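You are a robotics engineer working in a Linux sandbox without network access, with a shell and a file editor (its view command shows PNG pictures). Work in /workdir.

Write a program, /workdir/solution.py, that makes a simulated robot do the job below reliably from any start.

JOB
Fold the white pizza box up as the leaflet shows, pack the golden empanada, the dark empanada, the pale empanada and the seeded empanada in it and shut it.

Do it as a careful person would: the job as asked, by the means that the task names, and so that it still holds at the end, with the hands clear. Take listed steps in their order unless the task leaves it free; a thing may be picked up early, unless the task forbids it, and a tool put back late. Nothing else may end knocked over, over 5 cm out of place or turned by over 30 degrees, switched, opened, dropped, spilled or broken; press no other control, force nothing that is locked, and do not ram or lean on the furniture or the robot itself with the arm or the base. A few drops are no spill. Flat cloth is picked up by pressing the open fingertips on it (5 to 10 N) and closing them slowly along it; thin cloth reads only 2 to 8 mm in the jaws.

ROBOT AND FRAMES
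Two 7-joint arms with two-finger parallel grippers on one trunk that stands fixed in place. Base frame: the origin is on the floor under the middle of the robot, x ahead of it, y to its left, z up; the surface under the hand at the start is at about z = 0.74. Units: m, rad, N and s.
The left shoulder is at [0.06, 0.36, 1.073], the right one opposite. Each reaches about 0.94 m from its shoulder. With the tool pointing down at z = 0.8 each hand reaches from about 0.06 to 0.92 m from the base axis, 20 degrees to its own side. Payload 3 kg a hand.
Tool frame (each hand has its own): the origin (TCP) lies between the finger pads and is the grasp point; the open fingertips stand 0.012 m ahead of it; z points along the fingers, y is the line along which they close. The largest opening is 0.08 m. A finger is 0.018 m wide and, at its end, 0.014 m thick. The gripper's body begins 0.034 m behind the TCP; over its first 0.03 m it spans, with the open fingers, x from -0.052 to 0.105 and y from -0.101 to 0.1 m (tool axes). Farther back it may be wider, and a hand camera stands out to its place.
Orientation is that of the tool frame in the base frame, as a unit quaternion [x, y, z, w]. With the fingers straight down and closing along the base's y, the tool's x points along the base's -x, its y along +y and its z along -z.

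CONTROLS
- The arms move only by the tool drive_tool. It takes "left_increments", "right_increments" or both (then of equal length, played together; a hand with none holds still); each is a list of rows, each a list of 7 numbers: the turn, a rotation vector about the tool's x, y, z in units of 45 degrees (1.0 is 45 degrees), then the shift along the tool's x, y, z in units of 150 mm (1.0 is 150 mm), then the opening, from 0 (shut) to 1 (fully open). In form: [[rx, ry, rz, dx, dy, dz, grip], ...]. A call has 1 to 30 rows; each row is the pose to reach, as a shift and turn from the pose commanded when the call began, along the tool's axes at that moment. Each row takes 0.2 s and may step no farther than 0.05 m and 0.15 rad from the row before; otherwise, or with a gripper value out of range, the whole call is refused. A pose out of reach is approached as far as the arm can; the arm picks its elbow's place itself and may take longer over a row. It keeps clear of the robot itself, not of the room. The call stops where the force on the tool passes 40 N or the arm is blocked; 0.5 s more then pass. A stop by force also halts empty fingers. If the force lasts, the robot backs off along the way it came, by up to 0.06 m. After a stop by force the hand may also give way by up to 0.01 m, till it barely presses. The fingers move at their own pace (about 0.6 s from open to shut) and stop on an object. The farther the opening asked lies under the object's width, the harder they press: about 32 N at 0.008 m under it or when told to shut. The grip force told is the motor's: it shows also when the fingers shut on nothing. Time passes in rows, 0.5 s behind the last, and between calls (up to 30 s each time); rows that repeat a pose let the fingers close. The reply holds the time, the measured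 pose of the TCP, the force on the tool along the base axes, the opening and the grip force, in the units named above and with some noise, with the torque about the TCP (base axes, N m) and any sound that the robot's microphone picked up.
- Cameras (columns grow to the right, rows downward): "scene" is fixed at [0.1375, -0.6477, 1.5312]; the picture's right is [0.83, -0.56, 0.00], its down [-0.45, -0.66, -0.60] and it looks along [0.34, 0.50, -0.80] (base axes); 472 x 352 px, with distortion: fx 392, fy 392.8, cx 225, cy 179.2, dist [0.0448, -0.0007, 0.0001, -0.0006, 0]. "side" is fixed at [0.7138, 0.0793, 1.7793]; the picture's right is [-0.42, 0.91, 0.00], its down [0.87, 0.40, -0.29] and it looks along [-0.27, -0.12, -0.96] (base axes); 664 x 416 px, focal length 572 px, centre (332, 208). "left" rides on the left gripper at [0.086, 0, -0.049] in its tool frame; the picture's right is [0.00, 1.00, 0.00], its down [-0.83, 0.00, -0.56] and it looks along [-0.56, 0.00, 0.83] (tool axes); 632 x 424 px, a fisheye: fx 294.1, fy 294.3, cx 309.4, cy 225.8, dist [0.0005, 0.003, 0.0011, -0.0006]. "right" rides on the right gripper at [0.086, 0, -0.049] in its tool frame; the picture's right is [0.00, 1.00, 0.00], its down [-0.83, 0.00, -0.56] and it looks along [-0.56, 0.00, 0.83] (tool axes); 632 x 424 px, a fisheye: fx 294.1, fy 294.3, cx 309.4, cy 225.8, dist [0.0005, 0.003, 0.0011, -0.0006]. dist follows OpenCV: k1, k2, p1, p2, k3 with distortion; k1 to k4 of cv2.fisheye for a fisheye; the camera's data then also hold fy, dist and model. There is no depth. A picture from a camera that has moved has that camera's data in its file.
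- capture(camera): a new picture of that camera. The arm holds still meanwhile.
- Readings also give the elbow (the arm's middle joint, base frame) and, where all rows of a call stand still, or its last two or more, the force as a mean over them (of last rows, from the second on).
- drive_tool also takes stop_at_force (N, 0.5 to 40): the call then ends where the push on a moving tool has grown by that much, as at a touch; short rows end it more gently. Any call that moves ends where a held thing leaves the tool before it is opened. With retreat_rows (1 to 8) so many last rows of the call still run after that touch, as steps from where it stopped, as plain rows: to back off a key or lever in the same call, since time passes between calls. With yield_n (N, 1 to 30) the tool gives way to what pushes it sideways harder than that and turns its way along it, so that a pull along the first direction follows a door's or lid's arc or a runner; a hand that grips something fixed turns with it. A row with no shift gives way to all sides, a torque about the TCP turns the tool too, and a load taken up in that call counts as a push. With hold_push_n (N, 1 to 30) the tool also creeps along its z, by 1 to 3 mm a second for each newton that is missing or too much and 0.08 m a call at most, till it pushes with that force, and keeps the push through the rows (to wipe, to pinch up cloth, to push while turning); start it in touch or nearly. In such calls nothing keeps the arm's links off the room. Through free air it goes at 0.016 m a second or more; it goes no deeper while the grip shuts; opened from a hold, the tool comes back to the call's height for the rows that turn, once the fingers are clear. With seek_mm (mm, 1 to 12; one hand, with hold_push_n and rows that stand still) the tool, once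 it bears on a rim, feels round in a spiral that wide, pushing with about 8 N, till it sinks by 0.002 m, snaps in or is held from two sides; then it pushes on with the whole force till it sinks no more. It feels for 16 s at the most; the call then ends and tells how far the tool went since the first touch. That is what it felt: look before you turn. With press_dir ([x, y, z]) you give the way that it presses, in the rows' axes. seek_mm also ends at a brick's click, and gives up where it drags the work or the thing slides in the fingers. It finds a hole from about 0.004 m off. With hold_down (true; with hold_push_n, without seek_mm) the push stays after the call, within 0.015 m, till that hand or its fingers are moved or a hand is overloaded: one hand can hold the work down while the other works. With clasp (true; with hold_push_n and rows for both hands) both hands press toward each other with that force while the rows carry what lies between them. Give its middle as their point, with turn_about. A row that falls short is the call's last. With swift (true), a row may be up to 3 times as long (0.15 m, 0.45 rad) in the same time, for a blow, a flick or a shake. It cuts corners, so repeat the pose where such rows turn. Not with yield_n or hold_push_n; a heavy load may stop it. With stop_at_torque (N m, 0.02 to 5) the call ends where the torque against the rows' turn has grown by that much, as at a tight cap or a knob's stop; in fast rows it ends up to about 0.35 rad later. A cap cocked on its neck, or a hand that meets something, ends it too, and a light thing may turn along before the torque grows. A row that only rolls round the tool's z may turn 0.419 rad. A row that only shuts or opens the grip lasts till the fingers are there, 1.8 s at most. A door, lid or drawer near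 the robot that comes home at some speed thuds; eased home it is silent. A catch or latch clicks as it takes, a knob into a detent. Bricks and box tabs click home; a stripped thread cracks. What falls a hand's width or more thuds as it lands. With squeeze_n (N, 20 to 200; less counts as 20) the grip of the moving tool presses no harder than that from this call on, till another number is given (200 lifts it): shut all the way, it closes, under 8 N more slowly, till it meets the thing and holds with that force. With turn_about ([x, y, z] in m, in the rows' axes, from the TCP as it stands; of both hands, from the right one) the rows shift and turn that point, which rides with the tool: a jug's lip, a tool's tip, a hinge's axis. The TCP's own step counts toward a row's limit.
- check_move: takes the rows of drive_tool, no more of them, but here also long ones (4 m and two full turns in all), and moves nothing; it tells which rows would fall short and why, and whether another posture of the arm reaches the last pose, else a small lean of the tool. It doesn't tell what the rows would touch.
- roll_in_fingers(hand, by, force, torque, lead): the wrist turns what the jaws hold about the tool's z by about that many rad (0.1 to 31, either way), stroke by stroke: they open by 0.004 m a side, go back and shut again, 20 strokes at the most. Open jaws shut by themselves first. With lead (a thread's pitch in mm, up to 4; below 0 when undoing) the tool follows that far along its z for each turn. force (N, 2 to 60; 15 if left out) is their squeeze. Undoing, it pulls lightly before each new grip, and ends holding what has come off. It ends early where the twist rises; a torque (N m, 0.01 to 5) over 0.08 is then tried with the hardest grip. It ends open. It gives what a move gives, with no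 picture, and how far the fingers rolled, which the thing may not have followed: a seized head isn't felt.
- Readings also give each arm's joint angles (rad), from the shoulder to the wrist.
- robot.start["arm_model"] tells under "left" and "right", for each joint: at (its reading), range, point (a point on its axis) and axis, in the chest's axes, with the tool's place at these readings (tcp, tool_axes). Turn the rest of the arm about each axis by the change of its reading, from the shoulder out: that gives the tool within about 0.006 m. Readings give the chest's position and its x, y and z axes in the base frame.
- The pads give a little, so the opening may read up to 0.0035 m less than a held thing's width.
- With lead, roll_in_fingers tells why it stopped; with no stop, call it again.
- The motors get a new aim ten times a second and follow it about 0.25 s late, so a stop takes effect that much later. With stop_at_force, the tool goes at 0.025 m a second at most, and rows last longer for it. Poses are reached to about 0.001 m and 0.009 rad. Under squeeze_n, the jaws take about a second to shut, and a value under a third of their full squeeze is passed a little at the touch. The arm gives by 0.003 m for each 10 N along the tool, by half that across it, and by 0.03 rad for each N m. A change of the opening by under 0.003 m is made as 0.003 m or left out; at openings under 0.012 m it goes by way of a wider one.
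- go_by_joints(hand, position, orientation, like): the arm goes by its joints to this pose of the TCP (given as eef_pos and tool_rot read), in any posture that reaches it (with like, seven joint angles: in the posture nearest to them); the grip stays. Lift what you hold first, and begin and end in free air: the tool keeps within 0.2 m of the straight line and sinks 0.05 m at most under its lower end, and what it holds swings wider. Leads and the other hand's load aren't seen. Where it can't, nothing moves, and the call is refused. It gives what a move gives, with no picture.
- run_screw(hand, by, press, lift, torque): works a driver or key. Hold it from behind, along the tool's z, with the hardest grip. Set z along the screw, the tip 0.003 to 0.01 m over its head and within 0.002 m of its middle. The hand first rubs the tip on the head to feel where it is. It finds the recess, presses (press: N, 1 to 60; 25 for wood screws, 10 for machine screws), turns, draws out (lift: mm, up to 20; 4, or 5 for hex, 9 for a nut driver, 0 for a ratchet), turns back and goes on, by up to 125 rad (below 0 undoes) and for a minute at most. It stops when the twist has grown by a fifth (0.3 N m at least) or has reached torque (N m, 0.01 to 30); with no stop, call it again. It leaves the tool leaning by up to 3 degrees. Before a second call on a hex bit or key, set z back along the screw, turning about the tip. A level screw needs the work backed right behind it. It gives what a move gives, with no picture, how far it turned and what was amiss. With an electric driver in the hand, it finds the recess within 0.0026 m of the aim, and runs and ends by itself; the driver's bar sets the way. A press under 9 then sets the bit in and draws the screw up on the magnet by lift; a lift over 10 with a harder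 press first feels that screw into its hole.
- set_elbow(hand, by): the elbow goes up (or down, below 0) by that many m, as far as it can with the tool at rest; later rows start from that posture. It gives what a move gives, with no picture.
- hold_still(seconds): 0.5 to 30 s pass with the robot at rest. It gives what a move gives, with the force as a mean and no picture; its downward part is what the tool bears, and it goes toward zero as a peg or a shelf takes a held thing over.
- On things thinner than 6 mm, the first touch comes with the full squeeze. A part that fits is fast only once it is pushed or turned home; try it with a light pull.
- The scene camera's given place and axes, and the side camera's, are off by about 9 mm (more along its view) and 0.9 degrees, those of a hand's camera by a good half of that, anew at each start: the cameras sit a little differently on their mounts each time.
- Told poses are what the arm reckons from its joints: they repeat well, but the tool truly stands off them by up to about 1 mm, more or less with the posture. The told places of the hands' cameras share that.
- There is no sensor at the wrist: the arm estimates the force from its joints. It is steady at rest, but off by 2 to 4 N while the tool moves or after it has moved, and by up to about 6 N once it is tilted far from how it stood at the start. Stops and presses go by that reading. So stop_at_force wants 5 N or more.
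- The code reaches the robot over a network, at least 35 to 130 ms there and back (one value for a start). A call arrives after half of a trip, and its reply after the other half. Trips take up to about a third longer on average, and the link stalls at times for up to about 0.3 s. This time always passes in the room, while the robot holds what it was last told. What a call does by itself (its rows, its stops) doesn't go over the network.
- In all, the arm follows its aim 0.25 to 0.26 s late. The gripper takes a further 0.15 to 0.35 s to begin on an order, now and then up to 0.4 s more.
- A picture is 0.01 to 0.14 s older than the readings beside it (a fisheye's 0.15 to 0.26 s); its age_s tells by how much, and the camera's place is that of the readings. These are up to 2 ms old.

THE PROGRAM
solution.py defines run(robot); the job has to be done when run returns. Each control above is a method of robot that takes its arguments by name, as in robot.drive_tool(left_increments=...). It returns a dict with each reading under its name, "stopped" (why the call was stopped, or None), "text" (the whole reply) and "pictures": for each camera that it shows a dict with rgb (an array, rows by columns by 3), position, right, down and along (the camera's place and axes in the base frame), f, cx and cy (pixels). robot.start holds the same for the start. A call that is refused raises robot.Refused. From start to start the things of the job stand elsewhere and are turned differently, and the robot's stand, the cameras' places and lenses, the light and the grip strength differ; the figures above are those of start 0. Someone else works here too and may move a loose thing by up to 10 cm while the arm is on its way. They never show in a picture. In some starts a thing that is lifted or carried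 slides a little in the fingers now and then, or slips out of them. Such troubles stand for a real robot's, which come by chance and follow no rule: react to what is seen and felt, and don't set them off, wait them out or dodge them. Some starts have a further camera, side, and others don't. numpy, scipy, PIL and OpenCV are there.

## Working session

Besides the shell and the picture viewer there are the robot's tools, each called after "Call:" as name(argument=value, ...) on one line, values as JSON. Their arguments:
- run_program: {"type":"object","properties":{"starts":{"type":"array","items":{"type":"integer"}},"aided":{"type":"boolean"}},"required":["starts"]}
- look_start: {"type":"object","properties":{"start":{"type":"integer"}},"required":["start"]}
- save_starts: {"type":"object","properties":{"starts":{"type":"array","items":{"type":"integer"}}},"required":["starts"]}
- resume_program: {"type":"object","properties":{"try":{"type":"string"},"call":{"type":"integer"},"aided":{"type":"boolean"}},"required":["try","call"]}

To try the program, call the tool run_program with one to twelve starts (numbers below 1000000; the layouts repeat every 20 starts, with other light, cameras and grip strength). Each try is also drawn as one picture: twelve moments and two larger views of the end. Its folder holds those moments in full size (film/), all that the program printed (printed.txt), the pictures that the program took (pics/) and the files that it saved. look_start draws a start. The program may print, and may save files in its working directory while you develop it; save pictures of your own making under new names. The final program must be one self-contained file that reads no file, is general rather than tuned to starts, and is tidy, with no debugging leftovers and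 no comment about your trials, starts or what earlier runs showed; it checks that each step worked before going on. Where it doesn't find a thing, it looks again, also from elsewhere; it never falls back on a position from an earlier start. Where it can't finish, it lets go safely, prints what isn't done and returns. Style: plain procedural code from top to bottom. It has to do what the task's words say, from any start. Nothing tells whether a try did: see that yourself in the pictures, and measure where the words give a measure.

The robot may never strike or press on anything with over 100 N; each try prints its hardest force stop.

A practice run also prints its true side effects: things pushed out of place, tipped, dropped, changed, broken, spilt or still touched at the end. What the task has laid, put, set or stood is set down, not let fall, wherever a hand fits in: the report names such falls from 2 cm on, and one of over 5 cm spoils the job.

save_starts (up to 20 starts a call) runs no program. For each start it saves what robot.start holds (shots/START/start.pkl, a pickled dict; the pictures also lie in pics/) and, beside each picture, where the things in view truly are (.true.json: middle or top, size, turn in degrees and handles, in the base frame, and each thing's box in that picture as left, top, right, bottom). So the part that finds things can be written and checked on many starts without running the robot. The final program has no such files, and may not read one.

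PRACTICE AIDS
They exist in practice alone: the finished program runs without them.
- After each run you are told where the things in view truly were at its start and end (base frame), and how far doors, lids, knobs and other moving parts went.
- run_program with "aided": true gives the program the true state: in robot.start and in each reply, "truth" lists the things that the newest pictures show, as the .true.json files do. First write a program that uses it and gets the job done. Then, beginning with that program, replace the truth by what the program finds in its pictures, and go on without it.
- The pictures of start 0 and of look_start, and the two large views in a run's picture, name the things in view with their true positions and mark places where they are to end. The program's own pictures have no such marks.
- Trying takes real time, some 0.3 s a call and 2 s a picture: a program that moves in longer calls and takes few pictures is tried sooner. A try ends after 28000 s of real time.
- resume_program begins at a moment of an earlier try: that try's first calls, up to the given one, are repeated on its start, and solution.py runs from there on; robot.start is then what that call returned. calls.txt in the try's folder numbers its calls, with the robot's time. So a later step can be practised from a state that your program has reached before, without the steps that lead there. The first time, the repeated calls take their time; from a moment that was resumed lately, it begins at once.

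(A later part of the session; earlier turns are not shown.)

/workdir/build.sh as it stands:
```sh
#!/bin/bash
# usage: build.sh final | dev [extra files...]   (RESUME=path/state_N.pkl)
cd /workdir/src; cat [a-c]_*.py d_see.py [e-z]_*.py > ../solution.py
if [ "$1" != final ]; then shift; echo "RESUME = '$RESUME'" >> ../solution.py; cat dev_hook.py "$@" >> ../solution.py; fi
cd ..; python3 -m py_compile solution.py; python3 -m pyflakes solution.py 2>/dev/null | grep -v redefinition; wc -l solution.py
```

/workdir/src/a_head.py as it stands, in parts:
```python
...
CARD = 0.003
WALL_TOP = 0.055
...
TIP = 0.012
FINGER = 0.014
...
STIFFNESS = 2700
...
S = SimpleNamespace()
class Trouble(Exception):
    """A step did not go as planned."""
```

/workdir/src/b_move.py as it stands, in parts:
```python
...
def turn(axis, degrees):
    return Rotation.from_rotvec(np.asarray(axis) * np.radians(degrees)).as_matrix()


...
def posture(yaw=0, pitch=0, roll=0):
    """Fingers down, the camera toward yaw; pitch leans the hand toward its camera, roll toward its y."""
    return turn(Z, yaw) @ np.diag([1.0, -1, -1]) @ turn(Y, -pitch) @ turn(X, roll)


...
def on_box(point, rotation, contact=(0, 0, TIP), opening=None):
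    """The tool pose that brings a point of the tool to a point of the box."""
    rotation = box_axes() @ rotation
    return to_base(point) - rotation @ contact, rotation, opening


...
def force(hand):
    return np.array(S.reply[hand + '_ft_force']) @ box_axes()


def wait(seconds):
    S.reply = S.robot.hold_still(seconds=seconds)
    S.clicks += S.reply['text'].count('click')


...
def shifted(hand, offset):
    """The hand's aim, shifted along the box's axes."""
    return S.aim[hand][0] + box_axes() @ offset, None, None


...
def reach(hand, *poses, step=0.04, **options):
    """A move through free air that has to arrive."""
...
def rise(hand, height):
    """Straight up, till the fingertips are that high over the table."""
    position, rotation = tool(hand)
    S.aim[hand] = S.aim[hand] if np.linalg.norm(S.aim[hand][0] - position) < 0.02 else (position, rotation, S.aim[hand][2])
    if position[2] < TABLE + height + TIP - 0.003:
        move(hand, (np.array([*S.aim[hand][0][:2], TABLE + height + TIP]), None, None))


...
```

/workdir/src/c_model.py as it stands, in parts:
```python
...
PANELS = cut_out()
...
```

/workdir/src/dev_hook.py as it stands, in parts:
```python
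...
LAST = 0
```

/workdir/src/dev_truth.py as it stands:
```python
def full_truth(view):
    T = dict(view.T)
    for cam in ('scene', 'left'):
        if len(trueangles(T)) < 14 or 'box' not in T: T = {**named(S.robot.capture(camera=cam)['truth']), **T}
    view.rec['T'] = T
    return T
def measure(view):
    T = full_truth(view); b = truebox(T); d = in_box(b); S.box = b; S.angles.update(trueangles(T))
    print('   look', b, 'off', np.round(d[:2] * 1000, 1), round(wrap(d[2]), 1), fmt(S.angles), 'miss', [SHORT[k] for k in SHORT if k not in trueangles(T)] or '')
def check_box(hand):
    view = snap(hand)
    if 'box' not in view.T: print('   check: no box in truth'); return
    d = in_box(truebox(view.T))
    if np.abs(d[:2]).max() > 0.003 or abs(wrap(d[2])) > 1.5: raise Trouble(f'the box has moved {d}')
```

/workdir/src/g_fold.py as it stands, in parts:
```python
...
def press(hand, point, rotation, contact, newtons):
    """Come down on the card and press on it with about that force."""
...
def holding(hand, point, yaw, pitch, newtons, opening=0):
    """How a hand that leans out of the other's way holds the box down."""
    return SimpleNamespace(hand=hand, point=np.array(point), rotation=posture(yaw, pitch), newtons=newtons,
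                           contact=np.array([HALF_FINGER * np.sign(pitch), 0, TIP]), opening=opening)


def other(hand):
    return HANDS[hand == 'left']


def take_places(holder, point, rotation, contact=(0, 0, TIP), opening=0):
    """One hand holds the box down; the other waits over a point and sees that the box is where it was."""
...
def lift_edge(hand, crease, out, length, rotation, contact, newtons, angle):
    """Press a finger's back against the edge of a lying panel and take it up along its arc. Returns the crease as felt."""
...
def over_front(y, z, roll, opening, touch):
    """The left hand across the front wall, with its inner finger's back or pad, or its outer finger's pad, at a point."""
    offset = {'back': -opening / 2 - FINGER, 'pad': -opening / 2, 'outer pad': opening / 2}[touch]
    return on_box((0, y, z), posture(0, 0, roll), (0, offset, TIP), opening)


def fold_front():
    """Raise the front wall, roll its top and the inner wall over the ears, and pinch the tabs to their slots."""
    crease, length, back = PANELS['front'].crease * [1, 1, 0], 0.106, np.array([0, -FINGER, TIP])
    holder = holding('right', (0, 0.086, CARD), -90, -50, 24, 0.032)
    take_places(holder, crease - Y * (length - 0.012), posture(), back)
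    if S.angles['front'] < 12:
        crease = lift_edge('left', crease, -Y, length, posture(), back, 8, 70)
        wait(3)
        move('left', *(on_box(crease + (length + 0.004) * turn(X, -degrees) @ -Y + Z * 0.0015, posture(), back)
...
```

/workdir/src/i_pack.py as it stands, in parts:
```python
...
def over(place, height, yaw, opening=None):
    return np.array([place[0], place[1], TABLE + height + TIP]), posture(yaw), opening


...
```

```bash
cd /workdir
python3 - <<'E'
p='/workdir/src/g_fold.py'; s=open(p).read()
a=s.index("def fold_front():")
s=s[:a]+'''def raise_front():
    """Stand the front wall up by its free end, and bend its top and the inner wall over."""
    crease, length, back = PANELS['front'].crease * [1, 1, 0], 0.106, np.array([0, -FINGER, TIP])
    if S.angles['front'] < 12:
        crease = lift_edge('left', crease, -Y, length, posture(), back, 8, 70)
        wait(3)
        move('left', *(on_box(crease + (length + 0.004) * turn(X, -degrees) @ -Y + Z * 0.0015, posture(), back)
                       for degrees in (60, 50)))
        move('left', shifted('left', Z * 0.04))
    ease('right')
    arc = []
    for degrees in (27, 35, 45, 55, 65, 75, 82, 88, 91):
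        sine, cosine, overlap = np.sin(np.radians(degrees)), np.cos(np.radians(degrees)), 0.017 - degrees * 8e-5
        arc.append(over_front(-0.0916 - length * cosine - CARD / 2 * sine - overlap * 0.17 * (degrees < 80),
                              CARD / 2 + length * sine - overlap, 10, 0.045, 'back'))
    reach('left', over_front(-0.205, 0.13, 10, 0.045, 'back'))
    move('left', over_front(-0.2, 0.035, 10, 0.045, 'back'), stop_at_force=10)
    move('left', *arc, step=0.008)
    wait(6)
    for pose in ((-0.087, 0.095, 20), (-0.076, 0.092, 30), (-0.068, 0.085, 35)):
        move('left', over_front(*pose, 0.045, 'back'), step=0.008)
    for pose in ((-0.077, 0.071, 35), (-0.076, 0.064, 30), (-0.075, 0.057, 20)):
        move('left', over_front(*pose, 0.045, 'pad'), step=0.008)


def push_front_up():
    """Stand the front wall up again where its top and the inner wall are bent over already."""
    def on_wall(degrees, beyond=0):
        return over_front(*(PANELS['front'].crease + turn(X, -degrees) @ (0, -0.04, -CARD / 2) - Y * beyond)[1:],
                          35, 0.045, 'outer pad')

    rest = S.angles['front'] - 5
    reach('left', (on_wall(rest, 0.012)[0] + Z * 0.1, *on_wall(rest)[1:]))
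    move('left', on_wall(rest, 0.012), stop_at_force=10)
    move('left', *map(on_wall, np.linspace(rest, 88, 6)), step=0.008)
    move('left', over_front(-0.094, 0.036, 20, 0.03, 'outer pad'), step=0.008)


def fold_front():
    """Raise the front wall, roll its top and the inner wall over the ears, and rock the tabs into their slots."""
    holder = holding('right', (0, 0.086, CARD), -90, -50, 24 if S.angles['front'] < 12 else 16, 0.032)
    take_places(holder, np.array((0, -0.1856, 0)), posture(), (0, -FINGER, TIP))
    if S.angles['front'] < 84:
        push_front_up() if S.angles['top'] + S.angles['inner'] > 75 else raise_front()
        S.angles.update(front=50, top=50, inner=60)
        for pose in ((-0.074, 0.05, 10, 0.036), (-0.073, 0.04, 0, 0.03), (-0.073, 0.028, 0, 0.03), (-0.073, 0.016, 0, 0.024)):
            move('left', over_front(*pose, 'pad'), step=0.008)
    else:
        reach('left', over_front(-0.103, 0.08, 0, 0.03, 'outer pad'))
        move('left', over_front(-0.103, 0.016, 0, 0.03, 'outer pad'), stop_at_force=10)
    move('left', over_front(-0.094, 0.015, 0, 0.016, 'outer pad'), step=0.008)
    closed = 0
    for _ in range(9):
        for roll in (6, 0, -4, -8, 0):
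            move('left', (*over_front(-0.0933, 0.0155, roll, S.reply['left_width'], 'outer pad')[:2], 0), step=0.004)
        closed += S.reply['left_width'] < 0.0102
        if S.clicks >= 2 or closed > 2:
            break
    if not closed and S.clicks < 2:
        raise Trouble('the inner wall does not go home')
    move('left', over_front(-0.103, 0.017, 0, 0.03, 'outer pad'))
    S.angles.update(front=90, top=81, inner=98)
    for place, newtons in ((0, 12), (0.055, 22), (-0.055, 22), (0, 30)):
        rise('left', 0.07)
        reach('left', on_box((place, -0.088, 0.07), posture(), opening=0))
        press('left', np.array((place, -0.088, WALL_TOP)), posture(), Z * TIP, newtons)
        wait(1)
        if S.clicks >= 2:
            return
'''
s=s.replace('''def other(hand):''','''def ease(hand):
    """Let a hand that holds the box down press less hard."""
    move(hand, shifted(hand, Z * np.clip((force(hand)[2] - 17) / STIFFNESS, 0, 0.004)))


def other(hand):''')
open(p,'w').write(s)
E
cat > src/dev_x.py <<'E'
def look():
    S.robot.capture(camera='right')
_move = move
def move(hand, *poses, **k):
    if len(poses) > 10:
        for i in range(0, len(poses), 2): _move(hand, *poses[i:i + 2], **k)
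        raise SystemError
    else: _move(hand, *poses, **k)
TRACE = ('lift_edge',); ONLY = ['fW']
SKIP = 1; LAST = 2
E
RESUME=/workdir/runs/056_start1/state_115.pkl ./build.sh dev dev_truth.py dev_x.py
```

```text
1247 solution.py
```

Call:
resume_program(try="056_start1", call=115, aided=true)

```text
start 1: the program ran to its end; ended at 239 s after 21 calls; force stops 0; side effects: empanada box is still touched; picture: runs/062_start1/film.png
truly, at the start (base frame, m): white pizza box middle [0.455, -0.273, 0.741], turned 171.0 degrees; golden empanada middle [0.431, 0.119, 0.767], turned 117.0 degrees; white pizza box inside top [0.455, -0.275, 0.743], turned 171.0 degrees; dark empanada middle [0.499, 0.161, 0.767], turned 124.0 degrees; pale empanada middle [0.37, 0.224, 0.767], turned 126.0 degrees; seeded empanada middle [0.439, 0.263, 0.767], turned 119.0 degrees; white pizza box left side middle [0.581, -0.292, 0.741], turned to 0.0 degrees (shut 90.0, open 0.0); white pizza box left front ear middle [0.598, -0.176, 0.741], turned to -0.0 degrees (shut 90.0, open 0.0); leaflet middle [0.791, -0.179, 0.873], turned -92.0 degrees; white pizza box left back ear middle [0.563, -0.408, 0.741], turned to 0.0 degrees (shut 90.0, open 0.0); white pizza box front wall middle [0.473, -0.157, 0.741], turned to -0.0 degrees (shut 90.0, open 0.0); white pizza box wall top middle [0.477, -0.129, 0.741], turned to -0.0 degrees (shut 90.0, open 0.0); white pizza box inner wall middle [0.481, -0.101, 0.741], turned to -0.0 degrees (shut 90.0, open 0.0); white pizza box back wall middle [0.438, -0.389, 0.741], turned to -0.0 degrees (shut 90.0, open 0.0); serving board middle [0.438, 0.192, 0.747], turned 31.0 degrees; white pizza box right side middle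 [0.33, -0.254, 0.741], turned to 0.0 degrees (shut 90.0, open 0.0)
truly, at the end (base frame, m): white pizza box middle [0.452, -0.201, 0.741], turned 150.0 degrees; golden empanada middle [0.431, 0.119, 0.767], turned 117.0 degrees; white pizza box inside top [0.451, -0.203, 0.743], turned 150.0 degrees; dark empanada middle [0.499, 0.161, 0.767], turned 124.0 degrees; pale empanada middle [0.37, 0.224, 0.767], turned 126.0 degrees; seeded empanada middle [0.439, 0.263, 0.767], turned 119.0 degrees; white pizza box left side middle [0.562, -0.265, 0.742], turned to 0.0 degrees (shut 90.0, open 0.0); white pizza box right side middle [0.363, -0.15, 0.767], turned to 86.9 degrees (shut 90.0, open 0.0); white pizza box back wall middle [0.393, -0.303, 0.742], turned to 0.0 degrees (shut 90.0, open 0.0); white pizza box front wall middle [0.51, -0.1, 0.742], turned to 0.0 degrees (shut 90.0, open 0.0); white pizza box left front ear middle [0.62, -0.164, 0.742], turned to 0.0 degrees (shut 90.0, open 0.0); white pizza box left back ear middle [0.503, -0.366, 0.742], turned to 0.1 degrees (shut 90.0, open 0.0); white pizza box right back ear middle [0.298, -0.246, 0.767], turned to -14.5 degrees (shut 90.0, open 0.0); white pizza box right front ear middle [0.415, -0.045, 0.767], turned to -14.5 degrees (shut 90.0, open 0.0); white pizza box wall top middle [0.525, -0.075, 0.742], turned to 0.0 degrees (shut 90.0, open 0.0); white pizza box inner wall middle [0.539, -0.05, 0.742], turned to -0.0 degrees (shut 90.0, open 0.0)
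truly, parts that move: white pizza box left side turns from 90 (shut) to 0 (open) degrees: 0 at the start, 0 to 1.5 on the way, 0 at the end; white pizza box left front ear turns from 90 (shut) to 0 (open) degrees: -0 at the start, -0 to -0 on the way, 0 at the end; white pizza box left back ear turns from 90 (shut) to 0 (open) degrees: 0 at the start, 0 to 0.1 on the way, 0.1 at the end; white pizza box front wall turns from 90 (shut) to 0 (open) degrees: -0 at the start, -0 to -0 on the way, 0 at the end; white pizza box wall top turns from 90 (shut) to 0 (open) degrees: -0 at the start, -0 to 0.1 on the way, 0 at the end; white pizza box inner wall turns from 90 (shut) to 0 (open) degrees: -0 at the start, -0 to -0 on the way, -0 at the end; white pizza box back wall turns from 90 (shut) to 0 (open) degrees: -0 at the start, -0.2 to -0 on the way, 0 at the end; white pizza box right side turns from 90 (shut) to 0 (open) degrees: 0 at the start, 0 to 147.6 on the way, 86.9 at the end
[116] fold_up far wall 155.752
  125  b[-1  1]-0 L[28.2 0.3 5.9]f[6 -4 27]w0 R[-153.7 0.5 8.3]f[0 0 -1]w0
  126  b[-1  1]-0 L[28.2 0.3 5.9]f[5 -4 26]w0 R[-153.6 -0.2 3.3]f[2 3 5]w0
  127  b[-1  1]-0 L[28.2 0.3 5.9]f[5 -4 26]w0 R[-153.6 -0.2 3.3]f[1 4 7]w0
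  128  b[-1  1]-0 L[28.2 0.3 5.9]f[6 -4 27]w0 R[-171.6 0.1 1.9]f[0 1 0]w0
  129 fW2 b[-1  1]-0 L[28.1 0.5 5.8]f[15 -5 29]w0 R[-165.7 0.6 4. ]f[-14 0 0]w0
  130  b[-2  1]-0 L[27. 0.9 5.7]f[10 -3 27]w0 R[-159.2 0.7 10.1]f[-1 2 0]w0
  131  b[-2  1]-0 L[26.9 0.9 5.7]f[9 -3 27]w0 R[-157.1 0.5 17.1]f[0 1 -1]w0
  132  b[-2  1]-0 L[26.8 1. 5.7]f[9 -2 27]w0 R[-153.5 0.4 25. ]f[1 1 -1]w0
  133  b[-2  1]-0 L[26.8 1. 5.7]f[9 -3 27]w0 R[-148.3 0.2 31.3]f[0 2 0]w0
  134  b[-2  1]-0 L[26.7 1. 5.7]f[9 -3 27]w0 R[-143.4 0.4 36.8]f[-2 2 -1]w0
  135  b[-2  1]0 L[26.6 1. 5.7]f[9 -3 27]w0 R[-136.1 0.1 41.4]f[-2 1 -1]w0
  136  b[-3  1]-0 L[26.5 1.1 5.7]f[8 -2 27]w0 R[-133.5 -0.1 43.1]f[-2 0 -2]w0
```

```bash
cd /workdir; ls; wc -l src/*.py dev_*.py; cat build.sh; cat src/a_head.py src/b_move.py
```

```text
__pycache__
build.sh
dv.py
exp.py
feas.py
kin.py
lay.pkl
lib0.py
lib1.py
pics
runs
s1.txt
s2.txt
s3.py
shots
solution.py
src
srch.py
start0
t1.py
v
vt.py
   36 src/a_head.py
  170 src/b_move.py
   70 src/c_model.py
  215 src/d_see.py
   74 src/dev_hook.py
   16 src/dev_survey.py
   14 src/dev_truth.py
   10 src/dev_x.py
   86 src/e_plan.py
   59 src/f_look.py
  261 src/g_fold.py
   82 src/h_lid.py
  117 src/i_pack.py
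   52 src/z_run.py
 1262 total
#!/bin/bash
# usage: build.sh final | dev [extra files...]   (RESUME=path/state_N.pkl)
cd /workdir/src; cat [a-c]_*.py d_see.py [e-z]_*.py > ../solution.py
if [ "$1" != final ]; then shift; echo "RESUME = '$RESUME'" >> ../solution.py; cat dev_hook.py "$@" >> ../solution.py; fi
cd ..; python3 -m py_compile solution.py; python3 -m pyflakes solution.py 2>/dev/null | grep -v redefinition; wc -l solution.py
"""Fold the pizza box as the leaflet shows, pack the four empanadas and shut the lid.

Lengths are in m and angles in degrees. The box frame lies on the table under the middle of the
box's floor: Y runs toward the lid, X toward the side wall that is to face the robot.
"""
from types import SimpleNamespace

import cv2
import numpy as np
from scipy.optimize import least_squares
from scipy.spatial.transform import Rotation

TABLE = 0.74
CARD = 0.003
WALL_TOP = 0.055
X, Y, Z = np.eye(3)
HANDS = ('left', 'right')
SHOULDER = {'left': np.array([0.06, 0.36]), 'right': np.array([0.06, -0.36])}
PARK = {'left': np.array([0.40, 0.36, 1.04]), 'right': np.array([0.44, -0.55, 1.04])}
CAMERA = np.array([0.086, 0, -0.049])
TIP = 0.012
FINGER = 0.014
HALF_FINGER = 0.009
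OPEN = 0.08
STIFFNESS = 2700
STAND_EDGE = 0.163
LEAFLET_WIDTH = 0.42
LEAFLET_SLOPE = 1.37
BOARD_TOP = 0.014
BOARD = np.array([(x * 0.08, y * 0.13, BOARD_TOP) for x, y in ((1, 1), (-1, 1), (-1, -1), (1, -1))])

S = SimpleNamespace()


class Trouble(Exception):
    """A step did not go as planned."""


# ---------------------------------------------------------------- frames and motion

def turn(axis, degrees):
    return Rotation.from_rotvec(np.asarray(axis) * np.radians(degrees)).as_matrix()


def wrap(degrees):
    return (degrees + 180) % 360 - 180


def heading(vector):
    return np.degrees(np.arctan2(vector[1], vector[0]))


def posture(yaw=0, pitch=0, roll=0):
    """Fingers down, the camera toward yaw; pitch leans the hand toward its camera, roll toward its y."""
    return turn(Z, yaw) @ np.diag([1.0, -1, -1]) @ turn(Y, -pitch) @ turn(X, roll)


def box_axes():
    return turn(Z, S.box[2])


def to_base(point):
    return np.array([S.box[0], S.box[1], TABLE]) + np.asarray(point, float) @ box_axes().T


def to_box(point):
    return (np.asarray(point, float) - [S.box[0], S.box[1], TABLE]) @ box_axes()


def on_box(point, rotation, contact=(0, 0, TIP), opening=None):
    """The tool pose that brings a point of the tool to a point of the box."""
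    rotation = box_axes() @ rotation
    return to_base(point) - rotation @ contact, rotation, opening


def tool(hand):
    return np.array(S.reply[hand + '_eef_pos']), Rotation.from_quat(S.reply[hand + '_tool_rot']).as_matrix()


def tool_point(hand, contact):
    position, rotation = tool(hand)
    return to_box(position + rotation @ contact)


def force(hand):
    return np.array(S.reply[hand + '_ft_force']) @ box_axes()


def wait(seconds):
    S.reply = S.robot.hold_still(seconds=seconds)
    S.clicks += S.reply['text'].count('click')


def fill_in(paths, step):
    """Rows for each hand that run through its poses (position, rotation, opening) in step with the other."""
    rows = {hand: [S.aim[hand]] for hand in paths}
    for poses in zip(*paths.values()):
        legs = {}
        for hand, pose in zip(paths, poses):
            start = rows[hand][-1]
            end = [old if new is None else new for old, new in zip(start, pose)]
            legs[hand] = start, end, Rotation.from_matrix(start[1].T @ end[1]).as_rotvec()
        count = max(max(np.linalg.norm(end[0] - start[0]) / step, np.linalg.norm(spin) / 0.14)
                    for start, end, spin in legs.values())
        count = max(1, int(np.ceil(count - 1e-6)))
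        for hand, (start, end, spin) in legs.items():
            rows[hand] += [(start[0] + (end[0] - start[0]) * share,
                            start[1] @ Rotation.from_rotvec(spin * share).as_matrix(), end[2])
                           for share in np.arange(1, count + 1) / count]
    return {hand: poses[1:] for hand, poses in rows.items()}


def increment(origin, pose):
    spin = Rotation.from_matrix(origin[1].T @ pose[1]).as_rotvec() / np.radians(45)
    shift = (pose[0] - origin[0]) @ origin[1] / 0.15
    return [float(value) for value in (*spin, *shift, np.clip(pose[2] / OPEN, 0, 1))]


def drive(paths, step=0.04, **options):
    """Move the hands through their poses; None in a pose keeps that part. Returns why it stopped, if it did."""
    rows = fill_in(paths, step)
    for first in range(0, len(next(iter(rows.values()))), 30):
        part = {hand: poses[first:first + 30] for hand, poses in rows.items()}
        S.reply = S.robot.drive_tool(**options, **{
            hand + '_increments': [increment(S.aim[hand], pose) for pose in poses] for hand, poses in part.items()})
        S.clicks += S.reply['text'].count('click')
        for hand, poses in part.items():
            short = S.reply['stopped'] or hand + ' hand out of reach' in S.reply['text']
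            S.aim[hand] = (*tool(hand), poses[-1][2]) if short else poses[-1]
        if S.reply['stopped']:
            return S.reply['stopped']
    return None


def move(hand, *poses, step=0.04, **options):
    stopped = drive({hand: poses}, step, **options)
    if stopped:
        raise Trouble(f'the {hand} hand was stopped: {stopped}')


def follow(hand, poses):
    """A move with card lying loose between the pads: where it comes off one, the call ends, and the move goes on."""
    while poses and (stopped := drive({hand: poses})):
        if 'left the tool' not in stopped:
            raise Trouble(f'the {hand} hand was stopped: {stopped}')
        poses = poses[1 + np.argmin([np.linalg.norm(pose[0] - tool(hand)[0]) for pose in poses]):]


def shifted(hand, offset):
    """The hand's aim, shifted along the box's axes."""
    return S.aim[hand][0] + box_axes() @ offset, None, None


def grip(hand, opening):
    drive({hand: [(None, None, opening)]})


def reach(hand, *poses, step=0.04, **options):
    """A move through free air that has to arrive."""
    goal = fill_in({hand: poses}, 1)[hand][-1]
    for attempt in range(3):
        move(hand, *poses, step=step, **options)
        position, rotation = tool(hand)
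        if (np.linalg.norm(position - goal[0]) < 0.0025
                and Rotation.from_matrix(rotation.T @ goal[1]).magnitude() < 0.025):
            return
        wait(0.5)
        S.aim[hand], poses = (*tool(hand), goal[2]), (goal,)
    raise Trouble(f'the {hand} hand does not reach its place')


def wrist_angle(hand, position, rotation):
    """The camera's heading, counted on the side of the wrist's dead zone that the wrist can turn through."""
    side = 1 if hand == 'left' else -1
    radial = heading(position[:2] - SHOULDER[hand])
    return radial + side * ((side * (heading(rotation[:, 0]) - radial) + 42) % 360 - 42)


def rise(hand, height):
    """Straight up, till the fingertips are that high over the table."""
    position, rotation = tool(hand)
    S.aim[hand] = S.aim[hand] if np.linalg.norm(S.aim[hand][0] - position) < 0.02 else (position, rotation, S.aim[hand][2])
    if position[2] < TABLE + height + TIP - 0.003:
        move(hand, (np.array([*S.aim[hand][0][:2], TABLE + height + TIP]), None, None))


def fly(hand, pose, height=0.13):
    """Up, across and down to a pose; the wrist turns the way that its range allows."""
    rise(hand, height)
    start, end = S.aim[hand], np.array([*pose[0][:2], max(pose[0][2], TABLE + height + TIP)])
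    first, last = wrist_angle(hand, *start[:2]), wrist_angle(hand, end, pose[1])
    lean = Rotation.from_matrix(start[1].T @ turn(Z, first - last) @ pose[1]).as_rotvec()
    path = [(start[0] + (end - start[0]) * share,
             turn(Z, (last - first) * share) @ start[1] @ Rotation.from_rotvec(lean * share).as_matrix(), pose[2])
            for share in (0.25, 0.5, 0.75, 1, 1)]
    reach(hand, *path, pose)


def park(hand, height=0.13):
    fly(hand, (PARK[hand], posture(180), None), height)


def viewpoint(place, height, yaw=180, pitch=-22):
    """The tool pose that holds the hand's camera that high over a place on the table."""
    rotation = posture(yaw, pitch)
    return np.array([place[0], place[1], TABLE + height]) - rotation @ CAMERA, rotation, OPENwc: 'dev_*.py': No such file or directory
```

```bash
cd /workdir; cat src/c_model.py src/d_see.py
```

```text
# ---------------------------------------------------------------- the box's shape

def both_halves(half):
    return half + [(-x, y) for x, y in half[::-1]]


def cut_out():
    """Each panel of the flat blank: what it hangs on, its crease (a point, the way across it), its outline."""
    panels = {
        'floor': (None, (0, 0), (0, 0), both_halves([(0.1015, -0.0916), (0.1015, 0.0916)])),
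        'front': ('floor', (0, -0.0916), (0, -1), both_halves([(0.1025, -0.1426), (0.1025, -0.0916)])),
        'top': ('front', (0, -0.1426), (0, -1), both_halves([(0.099, -0.1494), (0.099, -0.1426)])),
        'inner': ('top', (0, -0.1494), (0, -1), both_halves([
            (0.039, -0.1977), (0.039, -0.2003), (0.072, -0.2003), (0.072, -0.1977), (0.0955, -0.1977), (0.0985, -0.1494)])),
        'back': ('floor', (0, 0.0916), (0, 1), both_halves([(0.101, 0.0916), (0.101, 0.1425)])),
        'lid': ('back', (0, 0.1425), (0, 1), both_halves([(0.097, 0.1425), (0.097, 0.3155)])),
        'flap': ('lid', (0, 0.3155), (0, 1), both_halves([(0.0918, 0.3155), (0.0803, 0.359)]))}
    wall = [(0.1015, -0.088), (0.1523, -0.088), (0.1523, 0.088), (0.1015, 0.088)]
    ear = [(0.1045, 0.088), (0.1503, 0.088), (0.1503, 0.1285), (0.1405, 0.1475), (0.1045, 0.1475)]
    wing = [(0.097, 0.1497), (0.113, 0.156), (0.1255, 0.170), (0.1397, 0.1965), (0.1397, 0.2925), (0.097, 0.3085)]
    for side, s in SIDES.items():
        panels[side + ' wall'] = 'floor', (s * 0.1015, 0), (s, 0), [(s * x, y) for x, y in wall]
        panels[side + ' wing'] = 'lid', (s * 0.097, 0), (s, 0), [(s * x, y) for x, y in wing]
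        for end, e in ENDS.items():
            panels[f'{side} {end} ear'] = side + ' wall', (0, e * 0.088), (0, e), [(s * x, e * y) for x, y in ear]
    return {name: SimpleNamespace(parent=parent, crease=np.array([*crease, CARD / 2]), out=np.array([*out, 0.0]),
                                  outline=np.array([(*corner, CARD / 2) for corner in outline]))
            for name, (parent, crease, out, outline) in panels.items()}


SIDES = {'near': 1, 'far': -1}
ENDS = {'front': -1, 'back': 1}
PANELS = cut_out()


def folded(angles):
    """The turn and the shift that take each panel from the flat blank to where these crease angles put it."""
    places = {None: (np.eye(3), np.zeros(3))}
    for name, panel in PANELS.items():
        rotation, shift = places[panel.parent]
        bend = turn(np.cross(panel.out, Z), angles.get(name, 0))
        places[name] = rotation @ bend, shift + rotation @ (panel.crease - bend @ panel.crease)
    return places


def sides_of(outline):
    """Start, end and outward direction of each side of an outline, but for the tiny ones."""
    for start, end in zip(outline, np.roll(outline, -1, axis=0)):
        if np.linalg.norm(end - start) > 0.005:
            out = np.cross(end - start, Z) / np.linalg.norm(end - start)
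            yield start, end, out * np.sign(out @ (start - outline.mean(0)))


def cut_edges():
    """The cut edges of the flat blank and its slots in short pieces: panel, middle, half the piece, outward direction."""
    pieces = [('floor', np.array([s * x, -0.0841 - e * 0.0026, CARD / 2]), X * 0.007, Y * e)
              for s in (-1, 1) for x in (0.047, 0.065) for e in (-1, 1)]
    for name, panel in PANELS.items():
        creases = [other for other in PANELS.values() if other.parent == name or other is panel and panel.parent]
        for start, end, out in sides_of(panel.outline):
            if not any(np.abs((np.array([start, end]) - other.crease) @ other.out).max() < 1e-4 for other in creases):
                count = max(1, round(np.linalg.norm(end - start) / 0.018))
                pieces += [(name, start + (end - start) * (k + 0.5) / count, (end - start) * 0.4 / count, out)
                           for k in range(count)]
    return [np.array(column) for column in zip(*pieces)]


EDGES = cut_edges()


# ---------------------------------------------------------------- pictures

def take_in(hand, picture):
    gray = np.log(cv2.GaussianBlur(picture['rgb'].astype(np.float32).mean(2), (0, 0), 0.7) + 12)
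    return SimpleNamespace(hand=hand, rgb=picture['rgb'], gray=gray, position=np.array(picture['position']),
                           axes=np.array([picture[key] for key in ('right', 'down', 'along')]).T,
                           focus=np.array([picture['f'], picture['fy']]), dist=picture['dist'],
                           centre=np.array([picture['cx'], picture['cy']]))


def snap(hand):
    wait(0.5)
    return take_in(hand, S.robot.capture(camera=hand)['pictures'][hand])


def camera(view):
    """The camera's place and axes, with the measured error of its mount."""
    mount = S.mount[view.hand]
    return view.position + view.axes @ mount[:3], view.axes @ Rotation.from_rotvec(mount[3:]).as_matrix()


def project(view, points):
    position, axes = camera(view)
    rays = (points - position) @ axes
    radius = np.hypot(rays[..., 0], rays[..., 1]) + 1e-12
    angle = np.arctan2(radius, rays[..., 2])
    bent = angle * np.polyval([*view.dist[::-1], 1], angle ** 2)
    return view.centre + view.focus * rays[..., :2] * (bent / radius)[..., None]


def in_picture(view, pixels):
    """Inside the lens's circle and clear of the hand's own fingers."""
    u, v = np.moveaxis((pixels - view.centre) / view.focus, -1, 0)
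    fingers = v > np.where(np.abs(u) < 0.33, 0.55, 0.25)
    return (np.hypot(u, v) < 1.02) & ~fingers & (pixels.min(-1) > 4)


def sample(image, pixels):
    pixels = pixels.astype(np.float32)
    flat = cv2.remap(image, pixels.reshape(len(pixels), -1, 2), None, cv2.INTER_LINEAR, borderMode=cv2.BORDER_REPLICATE)
    return flat.reshape(pixels.shape[:-1] + image.shape[2:])


def from_above(view, image, corner, size, cell, height):
    """The picture laid out on a level plane: rows run along the base's x, columns along its y."""
    rows, columns = np.mgrid[:size[0], :size[1]]
    pixels = project(view, np.dstack([corner[0] + rows * cell, corner[1] + columns * cell, rows * 0 + TABLE + height]))
    return sample(image, pixels), in_picture(view, pixels)


def hidden(points, eye, places):
    """Which points of the box's frame a panel hides from the eye."""
    covered = np.zeros(len(points), bool)
    for name, panel in PANELS.items():
        rotation, shift = places[name]
        near, far = (points - shift) @ rotation - Z * CARD / 2, (eye - shift) @ rotation - Z * CARD / 2
        share = near[:, 2] / (near[:, 2] - far[2] + 1e-12)
        crossing = near + (far - near) * share[:, None]
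        inside = np.all([(crossing - start) @ out < 0.001 for start, _, out in sides_of(panel.outline)], axis=0)
        covered |= inside & (share < 1) & (share * np.linalg.norm(far - near, axis=1) > 0.004)
    return covered


def edges_seen(view, angles, panels=None):
    """The pieces of cut edge that the camera sees, in the box's frame."""
    places = folded(angles)
    names, middles, halves, outs = EDGES
    rotations = np.array([places[name][0] for name in names])
    middles = np.einsum('nij,nj->ni', rotations, middles) + [places[name][1] for name in names]
    halves, outs = np.einsum('nij,nj->ni', rotations, halves), np.einsum('nij,nj->ni', rotations, outs)
    eye = to_box(camera(view)[0])
    faces = rotations[:, :, 2] * np.sign(((eye - middles) * rotations[:, :, 2]).sum(1))[:, None]
    points = middles + faces * CARD / 2
    keep = ~hidden(points, eye, places) & in_picture(view, project(view, to_base(points)))
    keep &= np.isin(names, panels or names)
    return SimpleNamespace(names=names[keep], points=points[keep], halves=halves[keep], outs=outs[keep])


def steps_across(view, points, halves, outs, span):
    """How the brightness falls across each piece of edge, at each offset in pixels from its place."""
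    pixels = project(view, points)
    along = project(view, points + halves) - pixels
    across = along[:, ::-1] * [1, -1] / (np.linalg.norm(along, axis=1)[:, None] + 1e-9)
    across *= np.sign(((project(view, points + outs * 0.001) - pixels) * across).sum(1))[:, None]
    offsets = np.arange(-span - 1, span + 1.1, 0.5)
    grid = (pixels[:, None, None] + along[:, None, None] * np.linspace(-1, 1, 9)[:, None, None]
            + across[:, None, None] * offsets[:, None])
    profile = sample(view.gray, grid).mean(1)
    return pixels, across, offsets[2:-2], profile[:, :-4] - profile[:, 4:]


def find_steps(view, points, halves, outs, span):
    """Where each piece of edge shows in the picture, its direction across, and how much that can be trusted."""
    pixels, across, offsets, falls = steps_across(view, points, halves, outs, span)
    peaks = (falls[:, 1:-1] >= falls[:, :-2]) & (falls[:, 1:-1] > falls[:, 2:])
    merit = np.where(peaks, np.minimum(falls[:, 1:-1], 0.15), 0) / (1 + (offsets[1:-1] / span) ** 2)
    best = merit.argmax(1) + 1
    before, peak, after = (falls[np.arange(len(best)), best + k] for k in (-1, 0, 1))
    offset = offsets[best] + 0.25 * np.clip((before - after) / (before - 2 * peak + after - 1e-9), -2, 2)
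    return pixels + across * offset[:, None], across, np.clip((peak - 0.015) / 0.04, 0, 1) * (merit.max(1) > 0)


def fit_box(views, spans=(8, 5, 3), mounts=()):
    """Fit the box's place, and the mounts of the cameras named, to the edges. Returns the share that fit."""
    def apply(values):
        S.box = values[:3].copy()
        S.mount.update({hand: values[3 + 6 * k:9 + 6 * k].copy() for k, hand in enumerate(mounts)})

    def misses(values):
        apply(values)
        return np.concatenate([((project(view, to_base(seen.points)) - pixels) * across).sum(1) * trust
                               for view, seen, (pixels, across, trust) in found]
                              + [S.mount[hand] / np.repeat([0.01, 0.02], 3) for hand in mounts])

    for span in spans:
        found = [(view, seen, find_steps(view, to_base(seen.points), seen.halves @ box_axes().T,
                                         seen.outs @ box_axes().T, span))
                 for view in views for seen in [edges_seen(view, S.angles)] if len(seen.points)]
        if not found:
            return 0
        values = np.concatenate([S.box] + [S.mount[hand] for hand in mounts])
        fit = least_squares(misses, values, loss='cauchy', f_scale=span / 6, x_scale='jac')
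        apply(fit.x)
    trust = np.concatenate([steps[2] for _, _, steps in found])
    S.fit = fit.fun[:len(trust)], trust, found
    return np.mean((trust > 0.3) & (np.abs(fit.fun[:len(trust)]) < 1.2 * trust))


def search(view, points, outs, low, high, yaws, cell=0.004):
    """The place (x, y, yaw) between low and high where a shape's edges fit the picture best, bright side in."""
    margin = int(np.linalg.norm(points[:, :2], axis=1).max() / cell) + 2
    count = ((np.asarray(high) - low) / cell).astype(int) + 1
    levels, level_of = np.unique(np.round((points[:, 2] - CARD) / 0.012), return_inverse=True)
    maps = []
    for level in levels:
        gray, seen = from_above(view, view.gray, np.asarray(low) - margin * cell, 2 * (count + 2 * margin),
                                cell / 2, CARD + level * 0.012)
        slope = np.dstack(np.gradient(cv2.GaussianBlur(gray, (0, 0), 1)))
        slope *= (seen / (np.linalg.norm(slope, axis=2) + 0.012))[..., None]
        falls = np.array([cv2.blur(cv2.dilate(np.maximum(-slope @ turn(Z, way)[:2, 0], 0) ** 3, np.ones((5, 5))), (3, 3))
                          for way in range(0, 360, 15)])[:, ::2, ::2]
        maps.append(falls - falls.mean(0))
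    best = -np.inf, None
    for yaw in yaws:
        cells = np.round(points @ turn(Z, yaw)[:2].T / cell).astype(int) + margin
        ways = np.round((heading(outs.T) + yaw) / 15).astype(int) % 24
        score = sum(maps[level][way, row:row + count[0], column:column + count[1]]
                    for level, way, (row, column) in zip(level_of, ways, cells)) / len(points)
        if score.max() > best[0]:
            best = score.max(), np.array([*(low + cell * np.array(np.unravel_index(score.argmax(), score.shape))), yaw])
    return best


def along_sides(sides):
    """Points and outward directions along straight edges, each given as start, end and outward direction."""
    return (np.concatenate([np.linspace(start, end, 14)[1:-1] for start, end, _ in sides]),
            np.repeat([out for _, _, out in sides], 12, axis=0))


def find_leaflet(view):
    """The middle and the heading of the leaflet's foot; its own x runs up the slope."""
    foot, slope = Y * LEAFLET_WIDTH / 2, np.array([0.12, 0, 0.12 * LEAFLET_SLOPE])
    shape = along_sides([(-foot, foot, -X), (-foot, foot, -X), (foot, foot + slope, Y), (-foot, slope - foot, -Y)])
    return search(view, *shape, (0.5, -0.55), (0.98, 0.15), range(-40, 41, 2))


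def find_board(view):
    points, outs = along_sides(list(sides_of(BOARD)))
    return search(view, points, -outs, (0.25, -0.1), (0.85, 0.55), range(0, 180, 3))


def find_table_edge(view):
    """How far ahead the table begins: from there on the picture is grey."""
    colour, seen = from_above(view, view.rgb.astype(np.float32), (0.12, -0.7), (190, 450), 0.002, 0)
    ratio = colour / np.median(colour[160:][seen[160:]], axis=0)
    grey = (ratio.min(2) > 0.55) & (ratio.min(2) > 0.85 * ratio.max(2))
    bare = np.nonzero((grey & seen).sum(1) < 0.5 * seen.sum(1))[0]
    return 0.12 + 0.002 * (bare[-1] + 1) if len(bare) else 0.12


def half_moon(yaw, cell):
    """An empanada's outline as a filter: its inside counts for, a band around it against."""
    x, y, _ = np.moveaxis(np.dstack([*np.mgrid[-40:41, -40:41] * cell, np.zeros((81, 81))]) @ turn(Z, yaw), -1, 0)
    beyond = np.maximum((np.hypot(x / 0.0435, (y + 0.022) / 0.047) - 1) * 0.045, -0.022 - y)
    inside = np.clip(0.5 - beyond / cell, 0, 1)
    band = np.clip(0.5 - (beyond - 0.005) / cell, 0, 1) - inside
    return (inside / inside.sum() - 0.6 * band / band.sum()).astype(np.float32)


def find_empanadas(view, middle, extent, height=0.02):
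    """The empanadas within that extent of a place: where each lies (x, y, yaw), its tint and how speckled it is."""
    cell = 0.0015
    count = int(2 * (extent + 0.06) / cell)
    corner = np.asarray(middle[:2]) - count * cell / 2
    colour, _ = from_above(view, view.rgb.astype(np.float32), corner, (count, count), cell, height)
    pixels = view.rgb[40:260, 120:-120].reshape(-1, 3).astype(float)
    neutral = pixels[pixels.min(1) > np.maximum(0.76 * pixels.max(1), 0.3 * np.percentile(pixels, 90))]
    white = np.median(neutral / neutral.mean(1)[:, None], axis=0) * np.percentile(neutral.mean(1), 35)
    red, green, blue = np.moveaxis(colour / white, -1, 0)
    pastry = (np.clip((red - blue - 0.04) / 0.1, 0, 1) * np.clip((red - 0.62) / 0.16, 0, 1)).astype(np.float32)
    yaws = np.arange(0, 360, 4)
    scores = np.array([cv2.filter2D(pastry, -1, half_moon(yaw, cell), borderType=cv2.BORDER_CONSTANT) for yaw in yaws])
    found = []
    while scores.max() > 0.5 and len(found) < 6:
        turned, row, column = np.unravel_index(scores.argmax(), scores.shape)
        place = np.array([*(corner + cell * np.array([row, column])), yaws[turned]])
        spot = np.dstack([*np.mgrid[-0.02:0.02:0.001, -0.014:0.01:0.001], np.full((40, 24), TABLE + height + 0.012)])
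        spot = project(view, spot @ turn(Z, place[2]).T + [*place[:2], 0])
        crust, shade = np.median(sample(view.rgb, spot) / white, axis=(0, 1)), sample(view.gray, spot)
        found.append(SimpleNamespace(place=place, tint=crust[1] / crust[0], score=scores.max(),
                                     specks=np.percentile(cv2.medianBlur(shade, 5) - shade, 98)))
        scores[:, np.hypot(*(np.mgrid[:count, :count] - np.array([row, column])[:, None, None])) < 0.04 / cell] = 0
    return found
```

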